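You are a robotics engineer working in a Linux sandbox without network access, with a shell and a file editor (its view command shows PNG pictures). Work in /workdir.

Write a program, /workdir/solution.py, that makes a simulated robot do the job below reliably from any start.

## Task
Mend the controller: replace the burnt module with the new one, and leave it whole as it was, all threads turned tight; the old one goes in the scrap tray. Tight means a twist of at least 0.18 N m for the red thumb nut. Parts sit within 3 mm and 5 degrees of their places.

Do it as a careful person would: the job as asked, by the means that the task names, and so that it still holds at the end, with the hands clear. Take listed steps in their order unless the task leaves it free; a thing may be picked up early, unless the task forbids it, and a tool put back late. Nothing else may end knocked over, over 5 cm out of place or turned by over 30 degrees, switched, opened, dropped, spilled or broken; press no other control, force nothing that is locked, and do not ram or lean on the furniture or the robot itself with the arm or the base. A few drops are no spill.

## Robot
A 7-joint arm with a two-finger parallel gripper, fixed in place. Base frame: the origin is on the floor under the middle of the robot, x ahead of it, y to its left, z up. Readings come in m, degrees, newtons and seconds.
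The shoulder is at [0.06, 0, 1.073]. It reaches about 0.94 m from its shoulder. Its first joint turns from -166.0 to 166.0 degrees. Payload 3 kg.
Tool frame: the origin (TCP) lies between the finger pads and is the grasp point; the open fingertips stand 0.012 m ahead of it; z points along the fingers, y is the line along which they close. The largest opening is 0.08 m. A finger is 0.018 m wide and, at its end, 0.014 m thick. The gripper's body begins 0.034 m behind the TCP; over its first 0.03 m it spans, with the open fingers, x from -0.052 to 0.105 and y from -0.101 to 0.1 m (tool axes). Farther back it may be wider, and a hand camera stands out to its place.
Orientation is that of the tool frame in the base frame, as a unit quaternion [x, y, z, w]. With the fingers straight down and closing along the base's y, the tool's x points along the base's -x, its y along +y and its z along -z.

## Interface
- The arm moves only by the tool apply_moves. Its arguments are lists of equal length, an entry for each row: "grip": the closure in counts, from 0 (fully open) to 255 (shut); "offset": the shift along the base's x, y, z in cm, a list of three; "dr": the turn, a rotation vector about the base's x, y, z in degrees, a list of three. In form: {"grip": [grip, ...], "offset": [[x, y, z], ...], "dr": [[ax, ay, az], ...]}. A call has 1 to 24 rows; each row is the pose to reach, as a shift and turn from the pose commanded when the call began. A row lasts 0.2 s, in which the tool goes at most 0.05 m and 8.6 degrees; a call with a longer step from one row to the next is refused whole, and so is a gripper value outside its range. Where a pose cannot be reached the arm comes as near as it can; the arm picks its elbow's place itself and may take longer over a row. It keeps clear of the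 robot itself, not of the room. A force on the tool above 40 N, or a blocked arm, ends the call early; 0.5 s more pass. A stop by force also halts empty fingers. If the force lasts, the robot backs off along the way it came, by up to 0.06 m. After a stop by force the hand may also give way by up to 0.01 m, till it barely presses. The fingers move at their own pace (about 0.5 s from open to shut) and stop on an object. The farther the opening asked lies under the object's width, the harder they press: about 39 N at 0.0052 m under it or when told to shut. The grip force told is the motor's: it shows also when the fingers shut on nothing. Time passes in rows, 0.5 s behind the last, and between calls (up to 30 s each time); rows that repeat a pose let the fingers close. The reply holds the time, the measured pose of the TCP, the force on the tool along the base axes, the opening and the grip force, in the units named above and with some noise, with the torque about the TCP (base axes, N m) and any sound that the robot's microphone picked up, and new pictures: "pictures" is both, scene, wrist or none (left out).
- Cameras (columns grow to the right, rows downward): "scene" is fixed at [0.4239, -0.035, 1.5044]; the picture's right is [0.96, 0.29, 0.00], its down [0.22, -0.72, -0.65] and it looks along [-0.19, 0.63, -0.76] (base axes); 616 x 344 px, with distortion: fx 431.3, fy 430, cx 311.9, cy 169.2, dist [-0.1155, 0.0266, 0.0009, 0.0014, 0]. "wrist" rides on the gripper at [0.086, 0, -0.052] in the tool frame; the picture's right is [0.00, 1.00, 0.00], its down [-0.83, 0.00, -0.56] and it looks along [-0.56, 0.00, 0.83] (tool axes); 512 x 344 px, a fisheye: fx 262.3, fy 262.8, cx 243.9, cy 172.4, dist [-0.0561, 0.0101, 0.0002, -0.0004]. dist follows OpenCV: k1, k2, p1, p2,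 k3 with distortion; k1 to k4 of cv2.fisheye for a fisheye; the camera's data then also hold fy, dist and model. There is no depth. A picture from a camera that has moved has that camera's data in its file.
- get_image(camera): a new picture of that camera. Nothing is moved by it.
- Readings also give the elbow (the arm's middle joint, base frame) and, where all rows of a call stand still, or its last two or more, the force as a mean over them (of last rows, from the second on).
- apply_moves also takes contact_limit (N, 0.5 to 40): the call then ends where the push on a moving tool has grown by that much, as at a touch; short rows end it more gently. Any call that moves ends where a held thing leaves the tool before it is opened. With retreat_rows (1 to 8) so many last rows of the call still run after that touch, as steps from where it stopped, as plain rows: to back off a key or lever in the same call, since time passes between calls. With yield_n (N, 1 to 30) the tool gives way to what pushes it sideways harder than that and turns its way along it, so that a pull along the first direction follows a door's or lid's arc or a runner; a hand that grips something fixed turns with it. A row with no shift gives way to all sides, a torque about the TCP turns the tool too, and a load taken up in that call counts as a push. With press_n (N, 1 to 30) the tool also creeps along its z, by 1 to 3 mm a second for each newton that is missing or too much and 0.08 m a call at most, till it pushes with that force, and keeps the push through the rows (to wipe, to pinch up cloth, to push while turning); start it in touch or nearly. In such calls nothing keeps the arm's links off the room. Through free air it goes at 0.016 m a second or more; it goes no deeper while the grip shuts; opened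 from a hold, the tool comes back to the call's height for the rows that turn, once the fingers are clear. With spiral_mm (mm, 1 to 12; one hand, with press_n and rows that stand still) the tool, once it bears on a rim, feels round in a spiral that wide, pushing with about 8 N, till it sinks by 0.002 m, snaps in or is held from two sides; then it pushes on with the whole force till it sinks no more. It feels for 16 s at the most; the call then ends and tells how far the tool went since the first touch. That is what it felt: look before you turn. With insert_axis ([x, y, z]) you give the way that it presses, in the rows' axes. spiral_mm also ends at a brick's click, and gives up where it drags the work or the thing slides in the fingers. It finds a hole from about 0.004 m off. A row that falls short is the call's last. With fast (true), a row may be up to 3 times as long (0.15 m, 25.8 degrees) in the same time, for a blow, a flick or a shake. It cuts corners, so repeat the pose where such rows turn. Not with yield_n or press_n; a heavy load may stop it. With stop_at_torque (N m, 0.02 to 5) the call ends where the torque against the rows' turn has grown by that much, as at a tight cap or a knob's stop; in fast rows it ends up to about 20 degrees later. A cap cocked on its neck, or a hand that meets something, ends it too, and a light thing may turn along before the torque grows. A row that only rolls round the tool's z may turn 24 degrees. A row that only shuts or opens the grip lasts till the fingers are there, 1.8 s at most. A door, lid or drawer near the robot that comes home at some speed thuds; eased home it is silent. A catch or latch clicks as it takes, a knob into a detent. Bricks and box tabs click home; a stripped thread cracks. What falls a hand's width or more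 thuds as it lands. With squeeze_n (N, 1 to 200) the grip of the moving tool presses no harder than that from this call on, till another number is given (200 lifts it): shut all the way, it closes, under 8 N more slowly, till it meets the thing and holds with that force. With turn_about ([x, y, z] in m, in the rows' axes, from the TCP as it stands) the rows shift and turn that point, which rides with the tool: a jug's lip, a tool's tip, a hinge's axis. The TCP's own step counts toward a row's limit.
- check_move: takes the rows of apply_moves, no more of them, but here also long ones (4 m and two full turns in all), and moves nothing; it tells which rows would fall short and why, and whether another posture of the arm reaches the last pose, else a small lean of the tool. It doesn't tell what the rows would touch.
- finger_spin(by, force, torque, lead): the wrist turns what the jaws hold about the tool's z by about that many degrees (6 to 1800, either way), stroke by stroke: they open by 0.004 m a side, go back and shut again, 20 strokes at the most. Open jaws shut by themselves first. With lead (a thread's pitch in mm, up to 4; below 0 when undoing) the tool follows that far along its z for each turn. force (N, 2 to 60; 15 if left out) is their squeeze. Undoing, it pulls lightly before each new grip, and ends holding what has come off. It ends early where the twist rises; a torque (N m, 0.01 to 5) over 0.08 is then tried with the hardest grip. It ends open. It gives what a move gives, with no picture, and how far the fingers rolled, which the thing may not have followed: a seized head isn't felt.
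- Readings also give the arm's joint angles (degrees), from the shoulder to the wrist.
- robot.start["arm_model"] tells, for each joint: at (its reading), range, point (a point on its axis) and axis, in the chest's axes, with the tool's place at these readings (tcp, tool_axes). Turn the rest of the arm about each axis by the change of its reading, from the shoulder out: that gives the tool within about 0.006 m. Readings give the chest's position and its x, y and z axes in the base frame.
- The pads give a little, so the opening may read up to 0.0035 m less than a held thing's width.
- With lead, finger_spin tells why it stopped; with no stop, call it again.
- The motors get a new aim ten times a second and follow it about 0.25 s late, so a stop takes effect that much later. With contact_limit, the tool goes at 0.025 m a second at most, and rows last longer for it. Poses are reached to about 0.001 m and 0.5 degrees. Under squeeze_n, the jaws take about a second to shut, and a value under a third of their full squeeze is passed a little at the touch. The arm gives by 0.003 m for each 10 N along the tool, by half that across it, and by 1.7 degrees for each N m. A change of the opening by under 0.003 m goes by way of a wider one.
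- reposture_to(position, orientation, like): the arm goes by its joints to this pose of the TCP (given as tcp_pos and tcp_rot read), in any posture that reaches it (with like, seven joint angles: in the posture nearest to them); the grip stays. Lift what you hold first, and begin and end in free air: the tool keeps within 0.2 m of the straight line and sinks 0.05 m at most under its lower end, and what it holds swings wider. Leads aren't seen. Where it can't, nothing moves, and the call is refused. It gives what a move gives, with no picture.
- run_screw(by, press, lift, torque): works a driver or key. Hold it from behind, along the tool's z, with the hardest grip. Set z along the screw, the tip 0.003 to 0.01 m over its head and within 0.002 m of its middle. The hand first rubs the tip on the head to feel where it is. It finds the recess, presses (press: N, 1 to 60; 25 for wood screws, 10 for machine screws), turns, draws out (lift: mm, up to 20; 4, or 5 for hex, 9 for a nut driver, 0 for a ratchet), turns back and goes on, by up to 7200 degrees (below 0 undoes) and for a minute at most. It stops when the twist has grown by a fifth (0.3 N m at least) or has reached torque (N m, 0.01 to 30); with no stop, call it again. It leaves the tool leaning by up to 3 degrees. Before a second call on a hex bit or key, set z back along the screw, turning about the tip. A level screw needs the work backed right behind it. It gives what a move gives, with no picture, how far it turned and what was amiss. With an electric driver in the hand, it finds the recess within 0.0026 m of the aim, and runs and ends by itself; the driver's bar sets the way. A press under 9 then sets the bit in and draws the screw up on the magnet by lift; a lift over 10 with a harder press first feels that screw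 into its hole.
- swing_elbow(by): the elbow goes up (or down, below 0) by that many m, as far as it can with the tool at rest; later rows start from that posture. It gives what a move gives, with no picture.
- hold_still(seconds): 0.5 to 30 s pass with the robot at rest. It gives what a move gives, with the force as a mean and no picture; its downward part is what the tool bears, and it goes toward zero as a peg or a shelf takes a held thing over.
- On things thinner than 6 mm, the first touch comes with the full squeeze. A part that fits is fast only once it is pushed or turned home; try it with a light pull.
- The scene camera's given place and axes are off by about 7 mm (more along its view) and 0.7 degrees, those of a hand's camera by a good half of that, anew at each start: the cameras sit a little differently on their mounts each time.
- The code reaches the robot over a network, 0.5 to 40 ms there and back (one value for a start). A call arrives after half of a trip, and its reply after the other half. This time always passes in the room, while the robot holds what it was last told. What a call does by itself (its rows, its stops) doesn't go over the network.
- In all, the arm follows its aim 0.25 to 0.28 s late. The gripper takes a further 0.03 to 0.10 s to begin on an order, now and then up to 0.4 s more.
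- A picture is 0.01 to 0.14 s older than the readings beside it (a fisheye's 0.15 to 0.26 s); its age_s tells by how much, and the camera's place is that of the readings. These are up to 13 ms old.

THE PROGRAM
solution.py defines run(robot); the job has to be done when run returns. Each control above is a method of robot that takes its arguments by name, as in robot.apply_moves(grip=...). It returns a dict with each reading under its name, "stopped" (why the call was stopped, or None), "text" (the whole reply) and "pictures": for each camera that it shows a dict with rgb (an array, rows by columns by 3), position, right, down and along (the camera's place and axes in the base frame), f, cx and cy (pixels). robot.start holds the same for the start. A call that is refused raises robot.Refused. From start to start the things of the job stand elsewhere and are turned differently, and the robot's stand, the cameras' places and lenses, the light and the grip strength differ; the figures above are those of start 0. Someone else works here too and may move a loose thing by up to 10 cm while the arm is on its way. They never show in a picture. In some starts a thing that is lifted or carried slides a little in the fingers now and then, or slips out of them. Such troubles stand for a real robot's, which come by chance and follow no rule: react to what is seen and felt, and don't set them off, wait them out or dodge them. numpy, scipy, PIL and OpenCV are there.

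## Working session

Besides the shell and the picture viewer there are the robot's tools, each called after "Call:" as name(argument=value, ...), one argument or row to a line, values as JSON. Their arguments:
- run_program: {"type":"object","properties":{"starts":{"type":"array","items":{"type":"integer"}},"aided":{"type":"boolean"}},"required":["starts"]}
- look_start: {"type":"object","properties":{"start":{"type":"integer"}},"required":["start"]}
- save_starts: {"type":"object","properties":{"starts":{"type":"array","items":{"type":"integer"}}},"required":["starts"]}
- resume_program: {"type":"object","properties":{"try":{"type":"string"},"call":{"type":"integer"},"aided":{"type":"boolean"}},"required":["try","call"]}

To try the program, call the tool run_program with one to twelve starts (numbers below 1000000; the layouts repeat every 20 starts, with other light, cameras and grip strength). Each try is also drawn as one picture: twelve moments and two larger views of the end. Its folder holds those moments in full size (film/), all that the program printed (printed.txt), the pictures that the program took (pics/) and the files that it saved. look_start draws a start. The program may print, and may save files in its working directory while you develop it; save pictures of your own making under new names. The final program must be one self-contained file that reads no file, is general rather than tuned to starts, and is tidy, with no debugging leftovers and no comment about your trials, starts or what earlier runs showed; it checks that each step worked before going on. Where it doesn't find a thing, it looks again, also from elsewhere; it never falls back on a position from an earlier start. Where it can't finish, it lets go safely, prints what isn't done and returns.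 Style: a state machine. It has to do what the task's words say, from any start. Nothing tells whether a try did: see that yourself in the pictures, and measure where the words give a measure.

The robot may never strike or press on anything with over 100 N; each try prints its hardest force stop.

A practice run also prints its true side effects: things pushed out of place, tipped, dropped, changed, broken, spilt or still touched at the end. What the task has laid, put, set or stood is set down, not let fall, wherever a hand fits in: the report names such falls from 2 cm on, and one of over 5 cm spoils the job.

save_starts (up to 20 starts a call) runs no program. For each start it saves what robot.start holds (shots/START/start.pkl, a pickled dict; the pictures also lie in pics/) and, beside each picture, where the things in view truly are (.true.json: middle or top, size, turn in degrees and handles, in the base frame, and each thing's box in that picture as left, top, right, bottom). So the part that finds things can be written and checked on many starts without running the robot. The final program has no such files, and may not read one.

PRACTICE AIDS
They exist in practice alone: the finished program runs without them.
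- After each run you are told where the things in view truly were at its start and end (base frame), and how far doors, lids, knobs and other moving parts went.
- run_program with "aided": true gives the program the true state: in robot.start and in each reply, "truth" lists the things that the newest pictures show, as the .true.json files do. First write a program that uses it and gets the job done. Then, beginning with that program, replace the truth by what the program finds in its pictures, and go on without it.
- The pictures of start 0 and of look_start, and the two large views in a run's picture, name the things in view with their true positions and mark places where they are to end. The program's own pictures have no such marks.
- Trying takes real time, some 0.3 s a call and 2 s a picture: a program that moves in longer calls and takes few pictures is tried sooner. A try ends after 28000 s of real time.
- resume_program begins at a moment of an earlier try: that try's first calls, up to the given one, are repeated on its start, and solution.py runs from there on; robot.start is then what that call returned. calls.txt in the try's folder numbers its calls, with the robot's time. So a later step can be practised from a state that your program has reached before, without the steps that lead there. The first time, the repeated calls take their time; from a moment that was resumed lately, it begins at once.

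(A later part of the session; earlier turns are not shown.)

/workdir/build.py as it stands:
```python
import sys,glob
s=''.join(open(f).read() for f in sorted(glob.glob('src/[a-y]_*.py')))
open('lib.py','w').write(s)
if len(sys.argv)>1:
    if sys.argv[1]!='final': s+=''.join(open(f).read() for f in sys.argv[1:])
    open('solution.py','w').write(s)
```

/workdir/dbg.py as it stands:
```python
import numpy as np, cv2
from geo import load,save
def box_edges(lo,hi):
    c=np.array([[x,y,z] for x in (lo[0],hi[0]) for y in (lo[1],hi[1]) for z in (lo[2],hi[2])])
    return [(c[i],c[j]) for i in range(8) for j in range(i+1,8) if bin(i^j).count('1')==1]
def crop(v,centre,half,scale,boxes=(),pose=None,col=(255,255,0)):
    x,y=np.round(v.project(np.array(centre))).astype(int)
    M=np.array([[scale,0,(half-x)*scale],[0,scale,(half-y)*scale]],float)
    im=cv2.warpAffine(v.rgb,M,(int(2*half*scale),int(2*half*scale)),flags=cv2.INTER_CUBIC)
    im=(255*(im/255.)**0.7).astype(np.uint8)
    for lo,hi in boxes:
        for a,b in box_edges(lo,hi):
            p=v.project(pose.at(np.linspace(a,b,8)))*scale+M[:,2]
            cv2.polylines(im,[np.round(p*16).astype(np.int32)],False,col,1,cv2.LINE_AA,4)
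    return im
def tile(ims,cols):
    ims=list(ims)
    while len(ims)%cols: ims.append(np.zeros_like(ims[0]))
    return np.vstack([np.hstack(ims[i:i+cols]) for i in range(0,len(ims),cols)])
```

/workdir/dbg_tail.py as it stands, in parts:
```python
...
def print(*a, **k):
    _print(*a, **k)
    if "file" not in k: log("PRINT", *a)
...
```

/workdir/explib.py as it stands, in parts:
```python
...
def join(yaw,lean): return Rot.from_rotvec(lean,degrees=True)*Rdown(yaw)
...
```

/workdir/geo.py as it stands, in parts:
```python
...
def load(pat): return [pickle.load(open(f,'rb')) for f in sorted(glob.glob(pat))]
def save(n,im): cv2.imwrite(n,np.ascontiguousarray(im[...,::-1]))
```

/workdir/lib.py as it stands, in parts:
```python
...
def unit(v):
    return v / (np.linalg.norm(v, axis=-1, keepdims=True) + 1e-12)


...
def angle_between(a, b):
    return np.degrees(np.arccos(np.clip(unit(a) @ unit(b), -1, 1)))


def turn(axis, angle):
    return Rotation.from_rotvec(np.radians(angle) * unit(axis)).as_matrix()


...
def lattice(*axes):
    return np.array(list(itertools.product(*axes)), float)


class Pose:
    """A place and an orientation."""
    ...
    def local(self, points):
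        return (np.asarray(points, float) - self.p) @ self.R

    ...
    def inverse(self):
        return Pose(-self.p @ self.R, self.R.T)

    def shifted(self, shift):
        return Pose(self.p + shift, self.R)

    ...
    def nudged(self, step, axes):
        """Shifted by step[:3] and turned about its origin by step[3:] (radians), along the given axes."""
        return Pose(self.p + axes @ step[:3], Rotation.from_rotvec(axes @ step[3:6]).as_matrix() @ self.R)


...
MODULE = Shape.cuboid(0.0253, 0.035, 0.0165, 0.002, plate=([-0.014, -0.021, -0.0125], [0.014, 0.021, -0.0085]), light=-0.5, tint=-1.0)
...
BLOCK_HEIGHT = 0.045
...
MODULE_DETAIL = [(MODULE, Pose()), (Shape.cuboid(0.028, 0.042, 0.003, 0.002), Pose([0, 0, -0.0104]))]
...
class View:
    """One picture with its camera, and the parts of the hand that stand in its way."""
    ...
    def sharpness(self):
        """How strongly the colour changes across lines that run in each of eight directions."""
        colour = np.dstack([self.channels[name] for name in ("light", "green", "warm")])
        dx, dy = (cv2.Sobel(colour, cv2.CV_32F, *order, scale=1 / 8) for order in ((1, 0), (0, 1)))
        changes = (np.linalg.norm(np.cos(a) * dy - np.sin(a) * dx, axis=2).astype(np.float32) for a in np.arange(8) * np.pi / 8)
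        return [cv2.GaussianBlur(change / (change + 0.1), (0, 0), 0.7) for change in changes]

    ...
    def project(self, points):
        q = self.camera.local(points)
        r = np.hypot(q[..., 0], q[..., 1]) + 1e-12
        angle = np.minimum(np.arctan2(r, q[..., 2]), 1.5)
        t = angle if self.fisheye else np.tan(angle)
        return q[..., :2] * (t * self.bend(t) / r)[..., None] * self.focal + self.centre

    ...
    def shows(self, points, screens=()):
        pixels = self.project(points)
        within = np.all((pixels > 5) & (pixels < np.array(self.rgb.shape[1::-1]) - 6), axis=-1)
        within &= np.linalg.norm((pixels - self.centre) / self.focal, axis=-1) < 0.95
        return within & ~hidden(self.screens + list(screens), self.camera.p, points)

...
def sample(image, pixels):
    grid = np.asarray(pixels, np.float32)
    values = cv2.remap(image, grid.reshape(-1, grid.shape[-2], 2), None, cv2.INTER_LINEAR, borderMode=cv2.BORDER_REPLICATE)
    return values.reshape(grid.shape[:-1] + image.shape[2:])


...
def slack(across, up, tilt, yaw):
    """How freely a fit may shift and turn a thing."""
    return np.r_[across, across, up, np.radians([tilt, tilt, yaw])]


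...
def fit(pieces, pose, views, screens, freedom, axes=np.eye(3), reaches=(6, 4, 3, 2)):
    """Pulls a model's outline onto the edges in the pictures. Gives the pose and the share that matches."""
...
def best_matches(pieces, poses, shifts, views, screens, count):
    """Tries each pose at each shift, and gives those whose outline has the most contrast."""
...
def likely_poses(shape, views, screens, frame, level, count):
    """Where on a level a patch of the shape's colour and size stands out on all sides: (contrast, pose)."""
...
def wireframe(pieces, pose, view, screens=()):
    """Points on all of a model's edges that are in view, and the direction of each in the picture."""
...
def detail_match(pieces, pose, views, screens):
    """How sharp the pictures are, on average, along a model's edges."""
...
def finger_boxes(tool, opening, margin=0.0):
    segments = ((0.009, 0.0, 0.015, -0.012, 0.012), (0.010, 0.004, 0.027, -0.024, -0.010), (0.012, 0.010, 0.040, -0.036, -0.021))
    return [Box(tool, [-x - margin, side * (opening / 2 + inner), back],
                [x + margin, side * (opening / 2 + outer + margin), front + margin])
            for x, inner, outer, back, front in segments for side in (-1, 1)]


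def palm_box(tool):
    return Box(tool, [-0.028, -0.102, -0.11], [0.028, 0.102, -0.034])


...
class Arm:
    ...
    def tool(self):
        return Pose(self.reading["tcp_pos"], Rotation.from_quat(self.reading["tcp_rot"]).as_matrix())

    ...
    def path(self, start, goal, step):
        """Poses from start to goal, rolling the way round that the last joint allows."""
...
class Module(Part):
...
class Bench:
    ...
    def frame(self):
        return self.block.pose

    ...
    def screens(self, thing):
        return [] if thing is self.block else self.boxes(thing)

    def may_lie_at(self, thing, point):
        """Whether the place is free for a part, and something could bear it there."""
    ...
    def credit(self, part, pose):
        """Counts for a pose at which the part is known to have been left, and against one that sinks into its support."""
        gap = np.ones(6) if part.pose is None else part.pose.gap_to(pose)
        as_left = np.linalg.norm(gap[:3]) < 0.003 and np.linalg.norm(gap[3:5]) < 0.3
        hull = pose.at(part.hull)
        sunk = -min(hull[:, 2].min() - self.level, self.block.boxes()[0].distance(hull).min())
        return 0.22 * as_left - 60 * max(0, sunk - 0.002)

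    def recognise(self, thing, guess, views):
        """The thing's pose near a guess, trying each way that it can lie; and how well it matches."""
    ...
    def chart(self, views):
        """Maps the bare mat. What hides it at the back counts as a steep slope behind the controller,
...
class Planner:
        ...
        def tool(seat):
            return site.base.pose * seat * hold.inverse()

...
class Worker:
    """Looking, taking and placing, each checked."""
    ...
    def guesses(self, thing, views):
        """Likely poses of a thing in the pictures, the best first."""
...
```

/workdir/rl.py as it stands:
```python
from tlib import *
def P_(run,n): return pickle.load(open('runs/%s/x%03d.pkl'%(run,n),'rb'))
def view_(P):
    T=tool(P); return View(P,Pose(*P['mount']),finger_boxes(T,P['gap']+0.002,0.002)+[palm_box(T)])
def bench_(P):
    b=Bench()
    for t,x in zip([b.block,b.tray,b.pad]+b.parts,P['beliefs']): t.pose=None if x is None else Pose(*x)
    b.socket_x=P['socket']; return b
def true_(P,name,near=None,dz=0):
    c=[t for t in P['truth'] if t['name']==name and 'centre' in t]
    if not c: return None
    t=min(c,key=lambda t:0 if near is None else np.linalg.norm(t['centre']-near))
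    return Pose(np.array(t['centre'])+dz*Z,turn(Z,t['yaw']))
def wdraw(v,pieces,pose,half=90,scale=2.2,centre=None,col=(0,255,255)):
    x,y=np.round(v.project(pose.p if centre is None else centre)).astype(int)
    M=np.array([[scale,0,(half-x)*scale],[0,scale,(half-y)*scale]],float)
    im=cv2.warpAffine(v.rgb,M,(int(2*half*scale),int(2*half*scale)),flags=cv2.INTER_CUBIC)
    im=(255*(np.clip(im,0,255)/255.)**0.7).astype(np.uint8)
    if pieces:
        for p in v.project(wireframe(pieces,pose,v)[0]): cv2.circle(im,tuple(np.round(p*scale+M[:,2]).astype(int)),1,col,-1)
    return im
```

View /workdir/v/a.png

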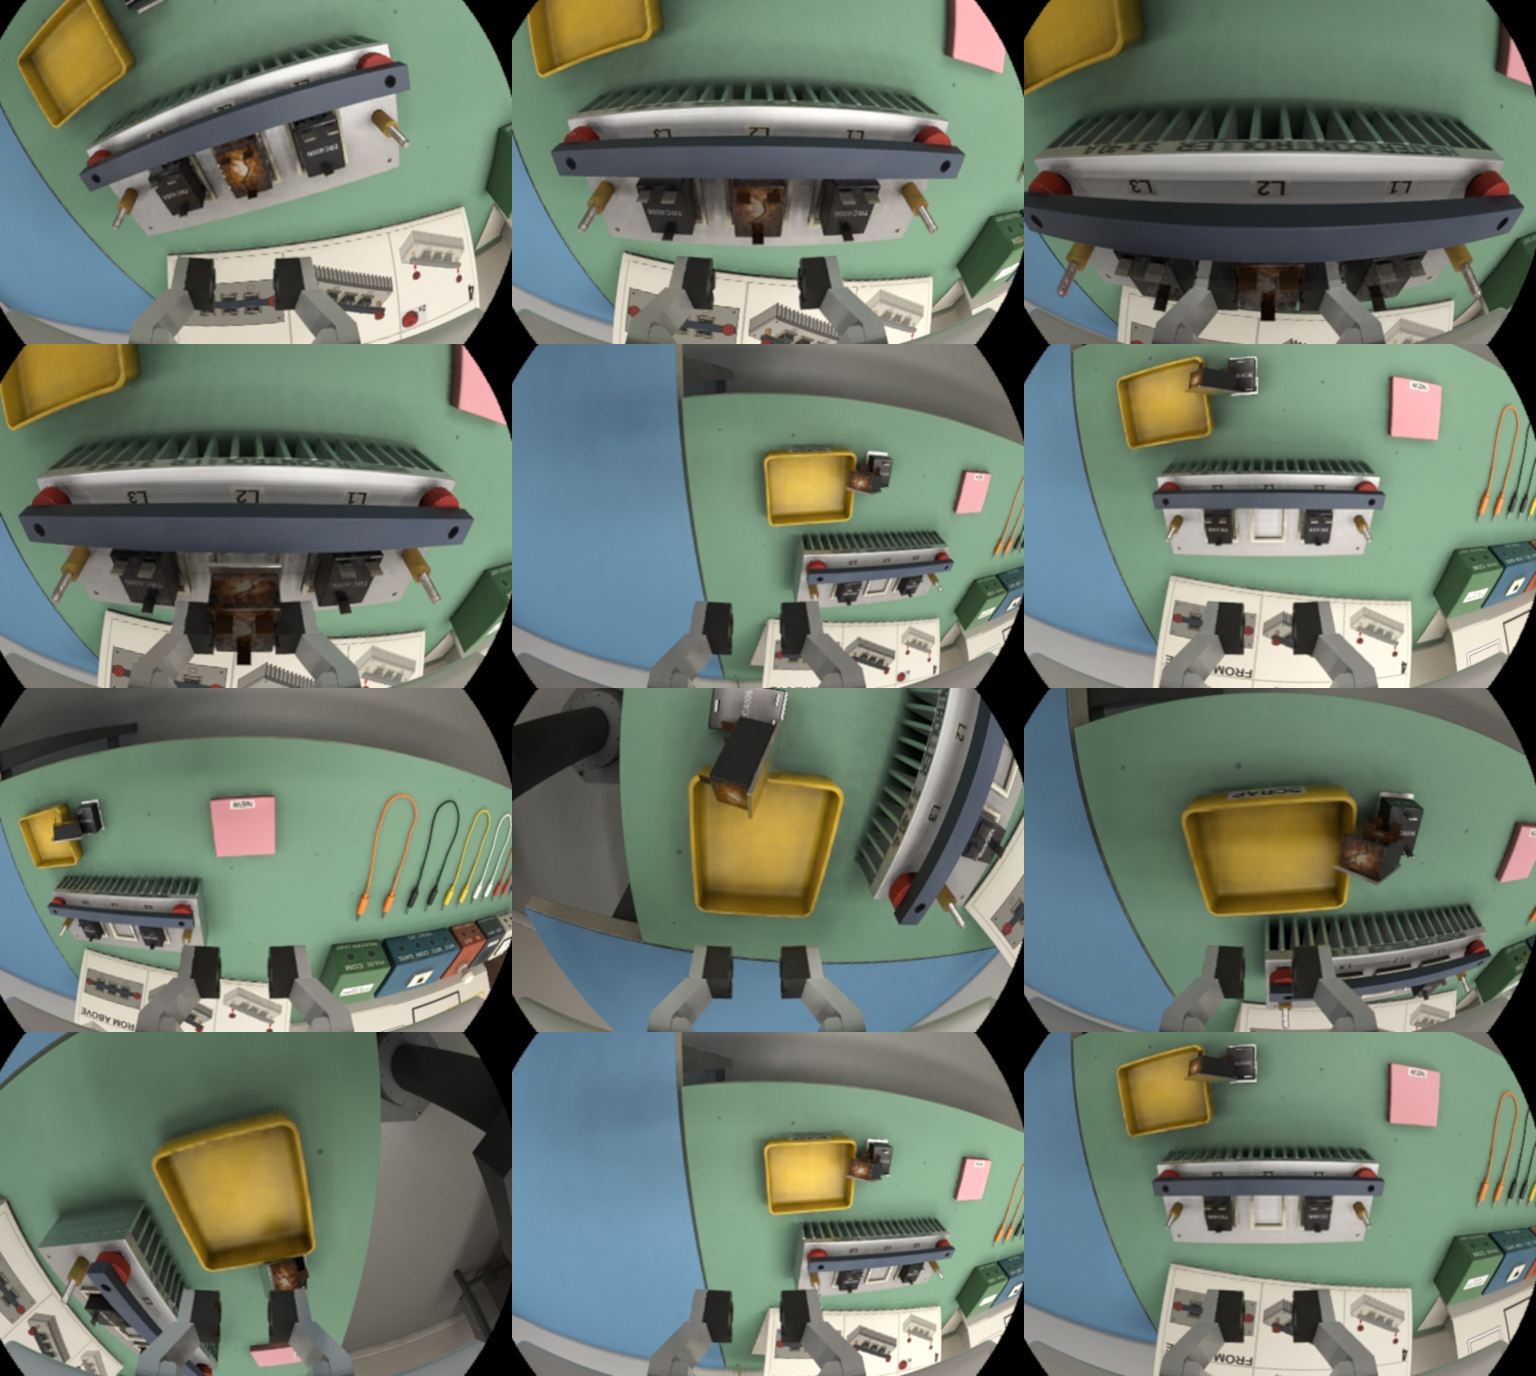

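```bash
cd /workdir && python build.py dbg_tail.py && cat lg.py tlib.py
```

```text
import sys,re,glob
# lg.py RUN PATTERN before after [nth]
f=glob.glob('runs/*%s/log.txt'%sys.argv[1]); f.sort(); L=open(f[-1]).read().split('\n')
idx=[i for i,l in enumerate(L) if re.search(sys.argv[2],l)]
i=idx[int(sys.argv[5]) if len(sys.argv)>5 else 0]
for l in L[max(0,i-int(sys.argv[3])):i+int(sys.argv[4])]:
    if l.startswith('      pic'): print('p'+l[10:],end=' '); continue
    l=re.sub(r'\s+',' ',l).replace("the commanded pose is now the measured one","").replace("'contact_limit'","cl").replace('[ ','[')
    print(l[:200])
from lib import *
from geo import load,save
from dbg import tile
import pickle,time
from types import SimpleNamespace as NS
np.set_printoptions(precision=2,suppress=True,linewidth=220)
def tool(P): return Pose(P['tcp_pos'],Rotation.from_quat(P['tcp_rot']).as_matrix())
def fingers(T,gap):
    out=[]
    for s in(-1,1):
        h=gap/2
        out+=[Box(T,[-.010,s*h,-.012],[.010,s*(h+.016),.013]),Box(T,[-.012,s*(h+.004),-.024],[.012,s*(h+.028),-.008]),Box(T,[-.014,s*(h+.010),-.036],[.014,s*(h+.044),-.020])]
    return out+[Box(T,[-.032,-.101,-.1],[.032,.101,-.034])]
def draw(v,shape,pose,scr=(),half=70,scale=3,centre=None):
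    x,y=np.round(v.project(pose.p if centre is None else centre)).astype(int)
    M=np.array([[scale,0,(half-x)*scale],[0,scale,(half-y)*scale]],float)
    im=cv2.warpAffine(v.rgb,M,(int(2*half*scale),int(2*half*scale)),flags=cv2.INTER_CUBIC)
    im=(255*(np.clip(im,0,255)/255.)**0.7).astype(np.uint8)
    pts,px,_=v.outline(shape,pose,scr); e,pl,_=v.edges(shape,pose,scr,2)
    s=e-v.camera.p; ok=e[np.abs(np.sum(pl*unit(s),1))*v.focal[0]<1] if len(e) else e
    for p in px: cv2.circle(im,tuple(np.round(p*scale+M[:,2]).astype(int)),1,(255,0,255),-1)
    for p in v.project(ok): cv2.circle(im,tuple(np.round(p*scale+M[:,2]).astype(int)),1,(0,255,255),-1)
    return im
def rounded(x,y,r,n=4):
    pts=[]
    for k,(sx,sy) in enumerate([(1,1),(-1,1),(-1,-1),(1,-1)]):
        for a in np.radians(90*k+np.linspace(0,90,n)): pts.append([sx*(x/2-r)+r*np.cos(a),sy*(y/2-r)+r*np.sin(a)])
    return np.array(pts)
```

Call:
run_program(
  starts=[51315],
  aided=true,
)

```text
start 51315: the program ran to its end; ended at 1221 s after 406 calls; force stops 0; side effects: none; picture: runs/023_start51315/film.png
truly, at the start (base frame, m): power module middle [0.357, 0.598, 0.799], turned -45.0 degrees; new module middle [0.308, 0.441, 0.754], turned 134.0 degrees; power module middle [0.428, 0.527, 0.799], turned -45.0 degrees; clamp bar middle [0.392, 0.562, 0.81], turned -45.0 degrees; red thumb nut middle [0.323, 0.631, 0.822], turned -45.0 degrees; red thumb nut middle [0.462, 0.493, 0.822], turned -45.0 degrees; burnt module middle [0.392, 0.562, 0.799], turned -45.0 degrees; scrap tray top [0.382, 0.397, 0.744], turned -40.0 degrees; scrap tray middle [0.382, 0.397, 0.752], turned -40.0 degrees; pink foam pad middle [0.184, 0.594, 0.746], turned -42.0 degrees;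 heater controller block middle [0.392, 0.562, 0.782], turned -45.0 degrees
truly, at the end (base frame, m): power module middle [0.356, 0.597, 0.799], turned -45.0 degrees; new module middle [0.392, 0.562, 0.799], turned -46.0 degrees; power module middle [0.427, 0.526, 0.799], turned -45.0 degrees; clamp bar middle [0.392, 0.561, 0.81], turned -44.0 degrees; red thumb nut middle [0.322, 0.63, 0.822], turned 156.0 degrees; red thumb nut middle [0.462, 0.492, 0.822], turned 104.0 degrees; burnt module middle [0.385, 0.397, 0.758], turned -41.0 degrees; scrap tray top [0.382, 0.397, 0.744], turned -40.0 degrees; heater controller block middle [0.392, 0.561, 0.782], turned -45.0 degrees; scrap tray middle [0.382, 0.397, 0.752], turned -40.0 degrees; pink foam pad middle [0.184, 0.594, 0.746], turned -42.0 degrees; leaflet middle [0.546, 0.771, 0.873], turned -56.0 degrees; orange plug middle [0.148, 0.808, 0.746], turned -45.0 degrees; orange lead middle [0.057, 0.75, 0.743]
Could not put a thumb nut on its stud this time: the thumb nut slipped out of the fingers.
Done: the new module is in, both nuts are tight and the burnt module is in the tray.
```

```bash
cd /workdir && cat > off.py <<'EOF'
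from rl import *
import json,glob,os
from PIL import Image
RUN='runs/022_start51315'
def pic(n,run=RUN):
    P=json.load(open('%s/pics/%03d_wrist.json'%(run,n))); P['rgb']=np.array(Image.open('%s/pics/%03d_wrist.png'%(run,n)).convert('RGB')); return P
def nums(run=RUN): return sorted(int(os.path.basename(f)[:3]) for f in glob.glob(run+'/pics/*_wrist.png'))
def lens(run=RUN):
    v=View(pic(0,run)); return v.nominal
P0=P_('023_start51315',5); T0=tool(P0); LENS=T0.inverse()*View(P0).nominal
PL=P_('023_start51315',45); MOUNT=Pose(*PL['mount'])
def view(n,gap=0.02):
    P=pic(n); T=View(P).nominal*LENS.inverse()
    return View(P,MOUNT,finger_boxes(T,gap+0.002,0.002)+[palm_box(T)])
def bench():
    b=bench_(PL)
    return b
if __name__=='__main__':
    print(nums()[:90])
    for n in range(30,60):
        P=P_('023_start51315',n); b=bench_(P); print(n,[None if t.pose is None else np.round(b.frame.local(t.pose.p)*1e3) for t in b.parts])
EOF
python off.py | cut -c1-260
```

```text
[0, 3, 6, 8, 11, 13, 15, 18, 20, 23, 25, 28, 30, 33, 35, 38, 40, 43, 46, 56, 58, 61, 64, 70, 72, 74, 77, 80, 91, 93, 96, 98, 105, 108, 110, 112, 115, 119, 121, 123, 125, 128, 135, 137, 139, 141, 143, 145, 147, 151, 155, 157, 161, 163, 165, 167, 170, 172, 174, 
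30 [array([-97., -35.,  11.]), array([ 98., -35.,  41.]), array([-0.,  0., 25.]), array([-0.,  0., 12.]), array([  26., -146.,  -33.])]
31 [array([-97., -35.,  11.]), array([ 98., -35.,  16.]), array([-0.,  0., 25.]), array([-0.,  0., 12.]), array([  28., -147.,  -33.])]
32 [array([-97., -35.,  11.]), array([ 98., -36.,  11.]), array([-0.,  0., 25.]), array([-0.,  0., 12.]), array([  27., -146.,  -33.])]
33 [array([-97., -35.,  11.]), array([ 98., -36.,  11.]), array([-0.,  0., 25.]), array([-0.,  0., 12.]), array([  27., -146.,  -33.])]
34 [array([-97., -35.,  11.]), array([ 99., -37.,  11.]), array([-0.,  0., 25.]), array([-0.,  0., 12.]), array([  27., -146.,  -33.])]
35 [array([-97., -35.,  11.]), array([ 99., -37.,  11.]), array([-0.,  0., 25.]), array([-0.,  0., 12.]), array([  27., -146.,  -33.])]
36 [array([-97., -35.,  11.]), array([ 99., -37.,  11.]), array([-0.,  0., 26.]), array([-0.,  0., 12.]), array([  26., -146.,  -33.])]
37 [array([-97., -35.,  11.]), array([ 99., -37.,  11.]), array([-0.,  0., 26.]), array([-0.,  0., 12.]), array([  26., -146.,  -33.])]
38 [array([-97., -35.,  11.]), array([ 99., -37.,  11.]), array([-0.,  1., 49.]), array([-0.,  0., 12.]), array([  26., -146.,  -33.])]
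39 [array([-97., -35.,  11.]), array([ 99., -37.,  11.]), array([  0., -35.,  50.]), array([-0.,  0., 12.]), array([  26., -146.,  -33.])]
40 [array([-97., -35.,  11.]), array([ 99., -37.,  11.]), array([ -0., -34.,  26.]), array([-0.,  0., 12.]), array([  26., -146.,  -33.])]
41 [array([-97., -35.,  11.]), array([ 99., -37.,  11.]), array([  0., -35.,  21.]), array([-0.,  0., 12.]), array([  27., -146.,  -33.])]
42 [array([-97., -35.,  11.]), array([ 99., -37.,  11.]), array([  0., -35.,  21.]), array([-0.,  0., 12.]), array([  27., -146.,  -33.])]
43 [array([-97., -35.,  11.]), array([ 99., -37.,  11.]), array([ -0., -35.,  21.]), array([-0.,  0., 12.]), array([  26., -146.,  -33.])]
44 [array([-97., -35.,  11.]), array([ 99., -37.,  11.]), array([ -0., -35.,  21.]), array([-0.,  0., 12.]), array([  26., -146.,  -33.])]
45 [array([-97., -35.,  11.]), array([ 99., -37.,  11.]), array([ -0., -35.,  21.]), array([-0.,  0., 12.]), array([  26., -146.,  -33.])]
46 [array([-97., -35.,  11.]), array([ 99., -37.,  11.]), array([ -0., -35.,  21.]), array([-0.,  0., 12.]), array([  26., -146.,  -33.])]
47 [array([-97., -35.,  11.]), array([ 99., -37.,  11.]), array([ -0., -35.,  21.]), array([-0.,  0., 12.]), array([  26., -146.,  -33.])]
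48 [array([-97., -35.,  11.]), array([ 99., -37.,  11.]), array([ -0., -35.,  21.]), array([ 0., -0., 12.]), array([  27., -146.,  -33.])]
49 [array([-97., -35.,  11.]), array([ 99., -37.,  11.]), array([ -0., -35.,  21.]), array([ 0., -0., 12.]), array([  27., -146.,  -33.])]
50 [array([-97., -35.,  11.]), array([ 99., -37.,  11.]), array([ -0., -35.,  21.]), array([ 0., -0., 36.]), array([  27., -146.,  -33.])]
51 [array([-97., -35.,  11.]), array([ 99., -37.,  11.]), array([ -0., -35.,  21.]), array([ 111., -124.,   -0.]), array([  27., -146.,  -33.])]
52 [array([-97., -35.,  11.]), array([ 99., -37.,  11.]), array([ -0., -35.,  21.]), array([ 111., -124.,  -25.]), array([  27., -146.,  -33.])]
53 [array([-97., -35.,  11.]), array([ 99., -37.,  11.]), array([ -0., -35.,  21.]), array([ 111., -122.,  -29.]), array([  27., -146.,  -33.])]
54 [array([-97., -35.,  11.]), array([ 99., -37.,  11.]), array([ -0., -35.,  21.]), array([ 111., -122.,  -29.]), array([  27., -146.,  -33.])]
55 [array([-97., -35.,  11.]), array([ 99., -37.,  11.]), array([ -0., -35.,  21.]), array([ 111., -122.,  -29.]), array([  27., -146.,  -33.])]
56 [array([-97., -35.,  11.]), array([ 99., -37.,  11.]), array([ -0., -35.,  21.]), array([ 112., -121.,  -29.]), array([  27., -146.,  -33.])]
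57 [array([-97., -35.,  11.]), array([ 99., -37.,  11.]), array([ -0., -35.,  21.]), array([ 112., -121.,  -29.]), array([  27., -146.,  -33.])]
58 [array([-97., -35.,  11.]), array([ 99., -37.,  11.]), array([ -0., -35.,  21.]), array([ 112., -121.,  -29.]), array([  27., -146.,  -33.])]
59 [array([-97., -35.,  11.]), array([ 99., -37.,  11.]), array([ -0., -35.,  21.]), array([ 112., -121.,  -29.]), array([  26., -146.,  -33.])]
```

```bash
cd /workdir && cat > o1.py <<'EOF'
from off import *
b=bench()
for t in b.parts: t.seen=True
b.burnt.seen=False
true=np.array([0.326,0.424,0.774])
print('true local',b.frame.local(true)*1e3, 'tray',b.frame.local(b.tray.pose.p)*1e3)
b.burnt.pose=b.frame*Pose([0.111,-0.122,-0.029])
N=[n for n in nums() if n>=161]
print(N[:40])
album=[view(n) for n in N[3:9]]
b.chart([view(n) for n in N[:3]])
w=NS(bench=b)
scr=b.screens(b.burnt)
for level in (0.012-BLOCK_HEIGHT,0.03-BLOCK_HEIGHT,0.012,0.03):
    print(level,[(round(float(c),2),np.round(b.frame.local(p.p)*1e3)[:2],bool(b.may_lie_at(b.burnt,p.p))) for c,p in likely_poses(MODULE,album,scr,b.frame,level,8)])
t=time.time()
for s,p in Worker.guesses(w,b.burnt,album): print(round(s,2),b.frame.local(p.p)*1e3,round(angle_between(p.R[:,2],Z)))
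print(time.time()-t)
print('may',b.may_lie_at(b.burnt,true))
EOF
python o1.py
```

```text
true local [  50.31 -144.02  -10.68] tray [ 110.87 -124.63  -33.36]
[161, 163, 165, 167, 170, 172, 174, 176, 178, 180, 182, 184, 188, 190, 192, 194, 196, 198, 201, 203, 205, 207, 209, 212, 214, 216, 219, 221, 223, 225, 227, 229, 231, 233, 235, 238, 240, 242, 244, 246]
-0.033 [(0.44, array([  44., -144.]), False), (0.34, array([-92., -48.]), False), (0.31, array([ 92., -48.]), False), (0.27, array([100., 264.]), False), (0.26, array([  12., -148.]), False), (0.26, array([ 24., -52.]), False), (0.25, array([ 120., -340.]), True), (0.2, array([ 196., -236.]), True)]
-0.015 [(0.39, array([  40., -148.]), True), (0.3, array([-416.,  -28.]), True), (0.28, array([-420.,   76.]), False), (0.25, array([-92., -48.]), False), (0.24, array([ 108., -336.]), True), (0.24, array([ 80., 228.]), False), (0.23, array([ 88., -56.]), True), (0.22, array([-52., -56.]), True)]
0.012 [(0.28, array([-36.,   0.]), False), (0.28, array([-396.,  -52.]), False), (0.26, array([  48., -156.]), False), (0.25, array([-44., 228.]), False), (0.24, array([ 68., 172.]), False), (0.23, array([64.,  4.]), False), (0.23, array([108., 172.]), False), (0.23, array([36., -4.]), False)]
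0.03 [(0.4, array([-420.,  -64.]), False), (0.34, array([-36., 184.]), False), (0.3, array([ 76., 136.]), False), (0.26, array([-412.,  140.]), False), (0.24, array([-376.,  -68.]), False), (0.21, array([  32., -312.]), False), (0.2, array([ 36., 192.]), False), (0.19, array([-44.,  -8.]), True)]
0.26 [ 124.87 -332.81  -19.88] 44
0.06 [ 194.12 -233.03  -27.18] 94
-0.05 [-44.15  -5.14  23.45] 26
8.55239987373352
may True
```

```bash
cd /workdir && cat > o2.py <<'EOF'
from off import *
import lib
b=bench()
for t in b.parts: t.seen=True
b.burnt.seen=False
b.burnt.pose=b.frame*Pose([0.111,-0.122,-0.029])
N=[n for n in nums() if n>=161]
album=[view(n) for n in N[3:9]]
b.chart([view(n) for n in N[:3]])
g=b.frame*Pose([0.040,-0.148,-0.015])
old=Module.lies
full=[(np.eye(3), range(0, 180, 15))]+[(turn(turn(Z, way) @ X, tilt), range(0, 360, 15)) for way in range(0,180,30) for tilt in (30,60,96)]
ims=[]
for lies in (old,full):
  Module.lies=lies
  for vs in (album,album[:3]):
    t=time.time(); p,s=b.recognise(b.burnt,g,vs)
    print(round(s,2),b.frame.local(p.p)*1e3,p.R[2],round(time.time()-t,1))
    ims+=[wdraw(v,MODULE_DETAIL,p,half=70,scale=2.4,centre=g.p) for v in album[:4]]
save('v/a.png',tile(ims,4))
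EOF
python o2.py
```

```text
0.29 [  43.7  -148.19  -10.11] [ 0.38 -0.91  0.16] 2.8
0.43 [  45.87 -145.06  -13.12] [-0.65  0.76 -0.03] 1.2
0.39 [  50.7  -142.76   -6.04] [-0.82  0.54 -0.17] 4.3
0.35 [  58.83 -147.77   -3.04] [-0.3  -0.95 -0.01] 2.2
```

View /workdir/v/a.png

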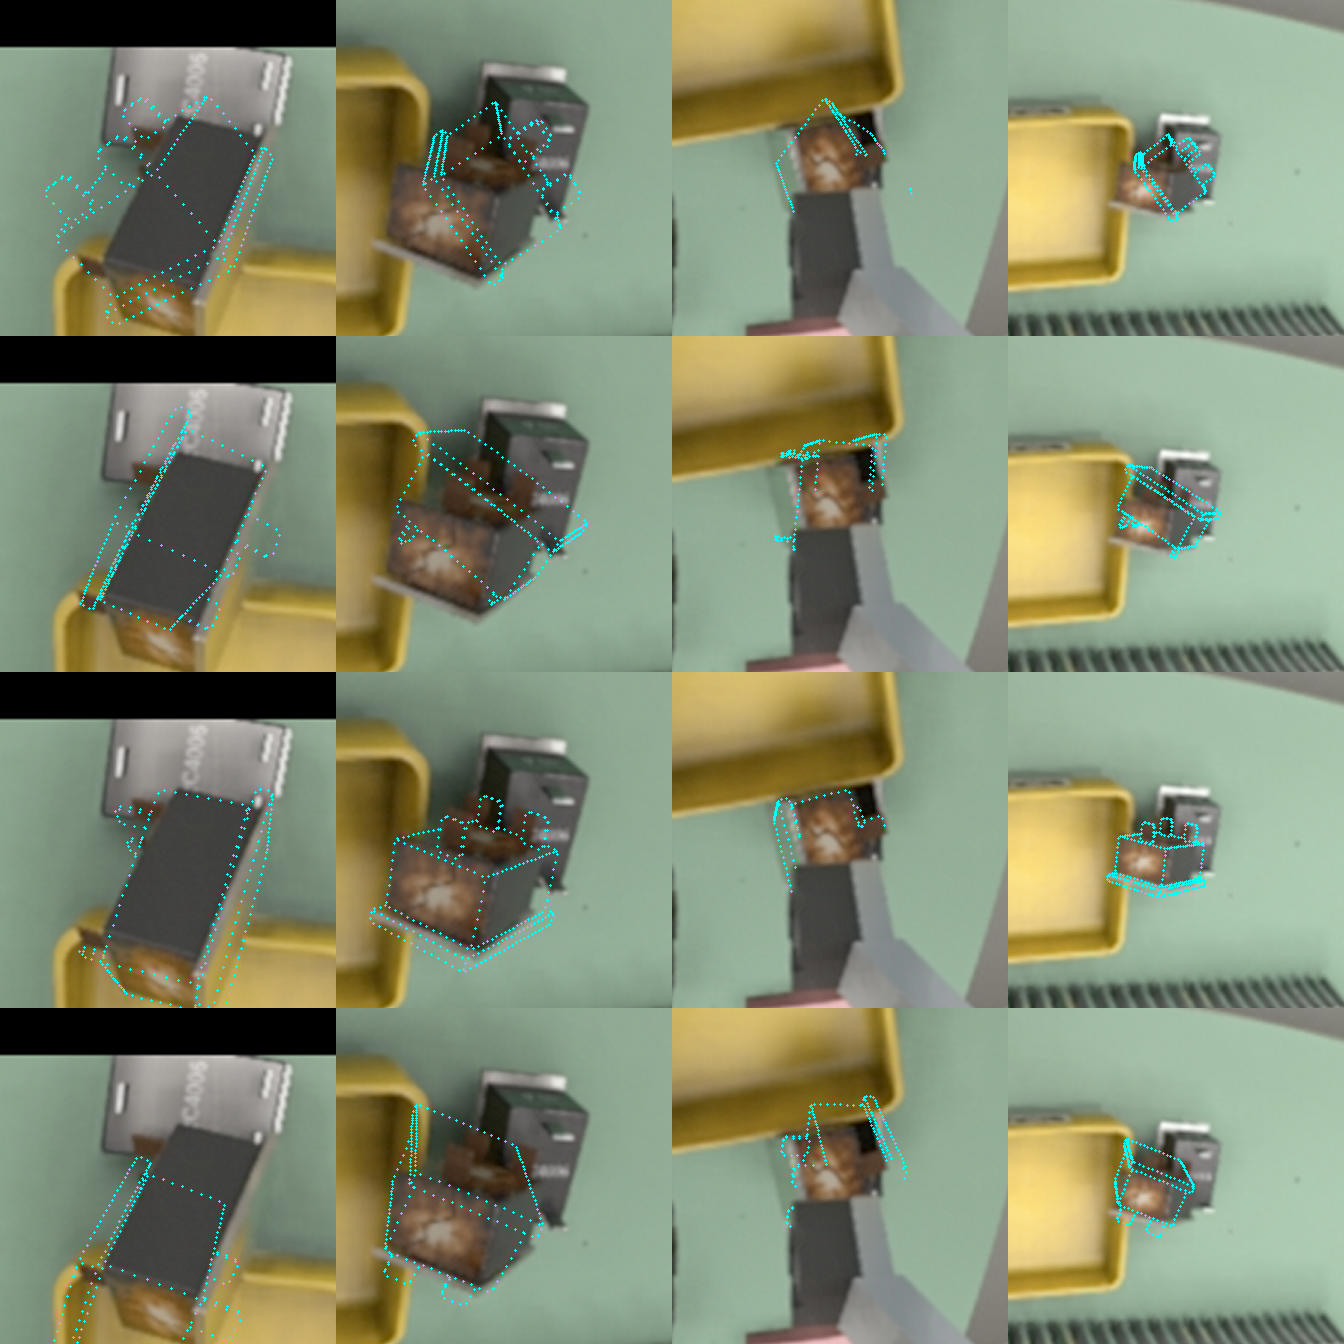

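```bash
cd /workdir && cat > o3.py <<'EOF'
from off import *
import lib
b=bench()
for t in b.parts: t.seen=True
b.burnt.seen=False
b.burnt.pose=b.frame*Pose([0.111,-0.122,-0.029])
N=[n for n in nums() if n>=161]
album=[view(n) for n in N[3:9]]
b.chart([view(n) for n in N[:3]])
g=b.frame*Pose([0.040,-0.148,-0.015])
full=[(np.eye(3), range(0, 180, 15))]+[(turn(turn(Z, way) @ X, tilt), range(0, 360, 15)) for way in range(0,180,30) for tilt in (30,60,96)]
Module.lies=full
p,s=b.recognise(b.burnt,g,album)
scr=b.screens(b.burnt)
rng=np.random.default_rng(0)
def sc(p): return detail_match(MODULE_DETAIL,p,album,scr)
best=sc(p); print(best); t=time.time()
for i in range(700):
    k=rng.choice([0.3,1,2])
    q=p.nudged(k*rng.normal(size=6)*np.r_[0.001,0.001,0.001,0.05,0.05,0.05],np.eye(3)); v=sc(q)
    if v>best: best,p=v,q
print(best,b.frame.local(p.p)*1e3,p.R[2],time.time()-t)
q,share=fit([(MODULE,Pose())],p,album,scr,b.burnt.freedom)
print(share,sc(q),b.credit(b.burnt,q),b.frame.local(q.p)*1e3,q.R[2])
pickle.dump((p.p,p.R),open('o3.pkl','wb'))
ims=[wdraw(v,MODULE_DETAIL,x,half=70,scale=2.4,centre=g.p) for x in (p,q) for v in album[:4]]
save('v/a.png',tile(ims,4))
EOF
python o3.py
```

```text
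0.41197065
0.5111657 [  50.62 -142.16   -9.67] [-0.71  0.66 -0.23] 17.866112232208252
0.41786743515850144 0.42124775 0.0 [  50.79 -141.35   -6.49] [-0.68  0.68 -0.29]
```

View /workdir/v/a.png

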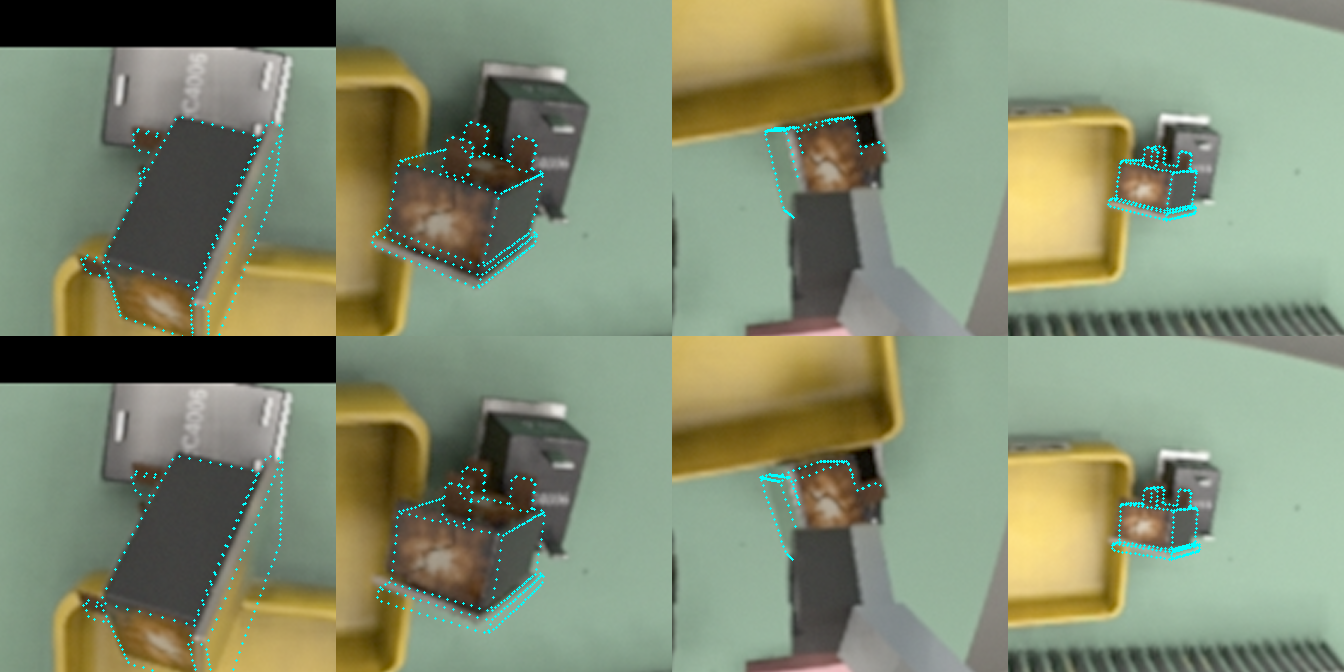

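```bash
cd /workdir && cat > o4.py <<'EOF'
from off import *
import lib,sys
b=bench()
for t in b.parts: t.seen=True
b.burnt.seen=False
b.burnt.pose=b.frame*Pose([0.111,-0.122,-0.029])
N=[n for n in nums() if n>=161]
b.chart([view(n) for n in N[:3]])
TRUE=Pose(*pickle.load(open('o3.pkl','rb')))
scr=b.screens(b.burnt)
# close views that show it
close=[]
for n in N[:140]:
    v=view(n); d=np.linalg.norm(v.camera.p-TRUE.p)
    if d<0.24 and v.shows(TRUE.p[None])[0]: close.append((n,round(d,3),np.round(unit(v.camera.p-TRUE.p),1).tolist(),round(float(detail_match(MODULE_DETAIL,TRUE,[v],scr)),2)))
for c in close[:24]: print(c)
EOF
python o4.py; ls runs | grep -c . ; ls runs | sed -n '/^0\(1[0-9]\|2\)/p' | cut -d_ -f1 | sort | uniq -c | tr '\n' ' '; grep -h "DROP" runs/0*/log.txt | awk '{print $2,$3}' | sort | uniq -c
```

```text
(167, np.float64(0.124), [-0.2, 0.2, 1.0], 0.47)
(170, np.float64(0.155), [-0.1, -0.6, 0.8], 0.49)
(198, np.float64(0.201), [0.4, -0.7, 0.6], 0.5)
(201, np.float64(0.177), [-0.2, -0.7, 0.7], 0.53)
(203, np.float64(0.13), [-0.3, -0.0, 0.9], 0.46)
(219, np.float64(0.124), [-0.2, 0.2, 1.0], 0.44)
(221, np.float64(0.155), [-0.1, -0.6, 0.8], 0.48)
(262, np.float64(0.239), [-0.8, 0.3, 0.5], 0.6)
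(276, np.float64(0.123), [-0.2, 0.2, 1.0], 0.43)
(278, np.float64(0.155), [-0.1, -0.6, 0.8], 0.49)
(313, np.float64(0.238), [0.9, -0.0, 0.5], 0.55)
(322, np.float64(0.238), [-0.8, 0.3, 0.5], 0.59)
(324, np.float64(0.134), [-0.4, -0.0, 0.9], 0.46)
(326, np.float64(0.179), [-0.2, -0.7, 0.7], 0.5)
(328, np.float64(0.196), [0.5, -0.6, 0.6], 0.55)
(336, np.float64(0.124), [-0.2, 0.2, 1.0], 0.42)
(338, np.float64(0.155), [-0.1, -0.6, 0.8], 0.49)
(374, np.float64(0.205), [0.6, -0.1, 0.8], 0.53)
(386, np.float64(0.124), [-0.2, 0.2, 1.0], 0.44)
(388, np.float64(0.155), [-0.1, -0.6, 0.8], 0.48)
(426, np.float64(0.203), [0.1, 0.5, 0.8], 0.53)
(428, np.float64(0.12), [-0.4, -0.2, 0.9], 0.46)
(430, np.float64(0.178), [-0.2, -0.8, 0.6], 0.53)
(438, np.float64(0.238), [-0.8, 0.3, 0.5], 0.6)
118
     12 010      12 011       4 012       6 013       1 014       1 015       1 016      12 017      12 018       6 019      12 020       4 021      12 022       1 023       1 burnt module
      1 clamp bar
     60 new module
      2 thumb nut
```

```bash
cd /workdir && cat > trc.py <<'EOF'
from off import *
def detail(pieces, pose, views, screens, shifts=np.zeros((1, 3))):
    total, count = np.zeros(len(shifts)), 0
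    for view in views:
        points, directions = wireframe(pieces, pose, view, screens)
        pixels = view.project(points + shifts[:, None])
        total += sum(sample(view.sharpness[k], pixels[:, directions == k]).sum(1) for k in set(directions))
        count += len(points)
    return total / max(count, 30)
def trace(pieces, pose, views, screens, steps=(0.002,0.002,0.002,0.001,0.001,0.001,0.0005,0.0005),sp=2):
    for step in steps:
        shifts = step/sp * lattice(*[range(-sp, sp+1)] * 3)
        tries = [pose] + [Pose(pose.p, turn(axis, 3500 * step) @ pose.R) for axis in (X, Y, Z, -X, -Y, -Z)]
        scores = np.array([detail(pieces, t, views, screens, shifts) for t in tries])
        i, j = np.unravel_index(scores.argmax(), scores.shape)
        pose = tries[i].shifted(shifts[j])
    return pose, scores.max()
FULL=[(np.eye(3), range(0, 180, 15))]+[(turn(turn(Z, way) @ X, tilt), range(0, 360, 15)) for way in range(0,180,30) for tilt in (30,60,96)]
def rerr(a,b):
    return min(np.degrees(np.linalg.norm(Rotation.from_matrix(a.R@f@b.R.T).as_rotvec())) for f in (np.eye(3),turn(Z,180)))
EOF
cat > o5.py <<'EOF'
from trc import *
b=bench()
for t in b.parts: t.seen=True
b.burnt.seen=False
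b.burnt.pose=b.frame*Pose([0.111,-0.122,-0.029])
N=[n for n in nums() if n>=161]
b.chart([view(n) for n in N[:3]])
TRUE=Pose(*pickle.load(open('o3.pkl','rb')))
scr=b.screens(b.burnt)
g=b.frame*Pose([0.043,-0.148,-0.013])
pieces=[(MODULE,Pose())]
for tri in ((198,201,203),(324,326,328),(426,428,430)):
    vs=[view(n) for n in tri]
    span=np.arange(-0.015,0.016,0.003); shifts=lattice(span,span,np.arange(-0.012,0.013,0.006))
    poses=[Pose(g.p,turn(Z,g.yaw+y)@lie) for lie,ys in FULL for y in ys]
    t=time.time(); c=best_matches(pieces,poses,shifts,vs,scr,8); print(tri,'coarse',round(time.time()-t,1),'true share',fit(pieces,TRUE,vs,scr,slack(1e-4,1e-4,.1,.1))[1])
    for p in c:
        out=[]
        for f in b.burnt.faces:
            q,s=trace(MODULE_DETAIL,p*f,vs,scr)
            sh=fit(pieces,q,vs,scr,slack(1e-4,1e-4,.1,.1))[1]
            out.append('start %.0fmm %.0f° -> %.0fmm %.0f° d %.2f sh %.2f'%(1e3*np.linalg.norm(p.p-TRUE.p),rerr(p*f,TRUE),1e3*np.linalg.norm(q.p-TRUE.p),rerr(q,TRUE),s,sh))
        print('  ',' | '.join(out))
    print(time.time()-t)
EOF
python o5.py
```

```text
(198, 201, 203) coarse 1.6 true share 0.26406926406926406
   start 3mm 165° -> 2mm 162° d 0.40 sh 0.25 | start 3mm 24° -> 1mm 2° d 0.52 sh 0.32
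   start 6mm 162° -> 6mm 155° d 0.39 sh 0.23 | start 6mm 26° -> 6mm 32° d 0.40 sh 0.14
   start 10mm 112° -> 10mm 112° d 0.39 sh 0.27 | start 10mm 116° -> 9mm 126° d 0.42 sh 0.17
   start 5mm 164° -> 14mm 148° d 0.39 sh 0.10 | start 5mm 47° -> 9mm 47° d 0.41 sh 0.13
   start 12mm 153° -> 2mm 146° d 0.41 sh 0.37 | start 12mm 31° -> 4mm 16° d 0.44 sh 0.21
   start 14mm 141° -> 3mm 146° d 0.41 sh 0.27 | start 14mm 42° -> 4mm 36° d 0.41 sh 0.30
   start 12mm 148° -> 10mm 139° d 0.35 sh 0.21 | start 12mm 83° -> 17mm 81° d 0.35 sh 0.12
   start 5mm 107° -> 3mm 109° d 0.40 sh 0.14 | start 5mm 76° -> 7mm 94° d 0.46 sh 0.29
17.125171422958374
(324, 326, 328) coarse 1.7 true share 0.2011173184357542
   start 4mm 165° -> 2mm 173° d 0.41 sh 0.22 | start 4mm 24° -> 1mm 1° d 0.52 sh 0.28
   start 14mm 149° -> 7mm 154° d 0.39 sh 0.10 | start 14mm 36° -> 6mm 39° d 0.38 sh 0.13
   start 10mm 107° -> 5mm 117° d 0.37 sh 0.20 | start 10mm 76° -> 6mm 82° d 0.40 sh 0.25
   start 6mm 162° -> 5mm 160° d 0.41 sh 0.26 | start 6mm 26° -> 3mm 14° d 0.42 sh 0.10
   start 6mm 96° -> 5mm 87° d 0.37 sh 0.13 | start 6mm 134° -> 8mm 134° d 0.39 sh 0.25
   start 9mm 72° -> 5mm 73° d 0.39 sh 0.25 | start 9mm 125° -> 4mm 121° d 0.39 sh 0.19
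   start 10mm 119° -> 5mm 115° d 0.37 sh 0.08 | start 10mm 65° -> 1mm 71° d 0.37 sh 0.23
   start 5mm 84° -> 5mm 76° d 0.38 sh 0.29 | start 5mm 111° -> 4mm 113° d 0.39 sh 0.20
17.131213903427124
(426, 428, 430) coarse 1.7 true share 0.37894736842105264
   start 6mm 160° -> 8mm 164° d 0.32 sh 0.30 | start 6mm 28° -> 1mm 4° d 0.50 sh 0.38
   start 5mm 137° -> 2mm 118° d 0.39 sh 0.27 | start 5mm 48° -> 3mm 50° d 0.38 sh 0.22
   start 4mm 33° -> 2mm 13° d 0.43 sh 0.29 | start 4mm 156° -> 4mm 155° d 0.33 sh 0.22
   start 6mm 97° -> 6mm 83° d 0.37 sh 0.14 | start 6mm 103° -> 8mm 116° d 0.38 sh 0.11
   start 4mm 17° -> 1mm 1° d 0.52 sh 0.41 | start 4mm 169° -> 4mm 168° d 0.40 sh 0.17
   start 3mm 119° -> 6mm 130° d 0.36 sh 0.17 | start 3mm 65° -> 5mm 62° d 0.39 sh 0.19
   start 4mm 18° -> 1mm 1° d 0.53 sh 0.43 | start 4mm 171° -> 4mm 169° d 0.41 sh 0.14
   start 4mm 16° -> 1mm 1° d 0.52 sh 0.42 | start 4mm 172° -> 4mm 168° d 0.41 sh 0.14
17.483688592910767
```

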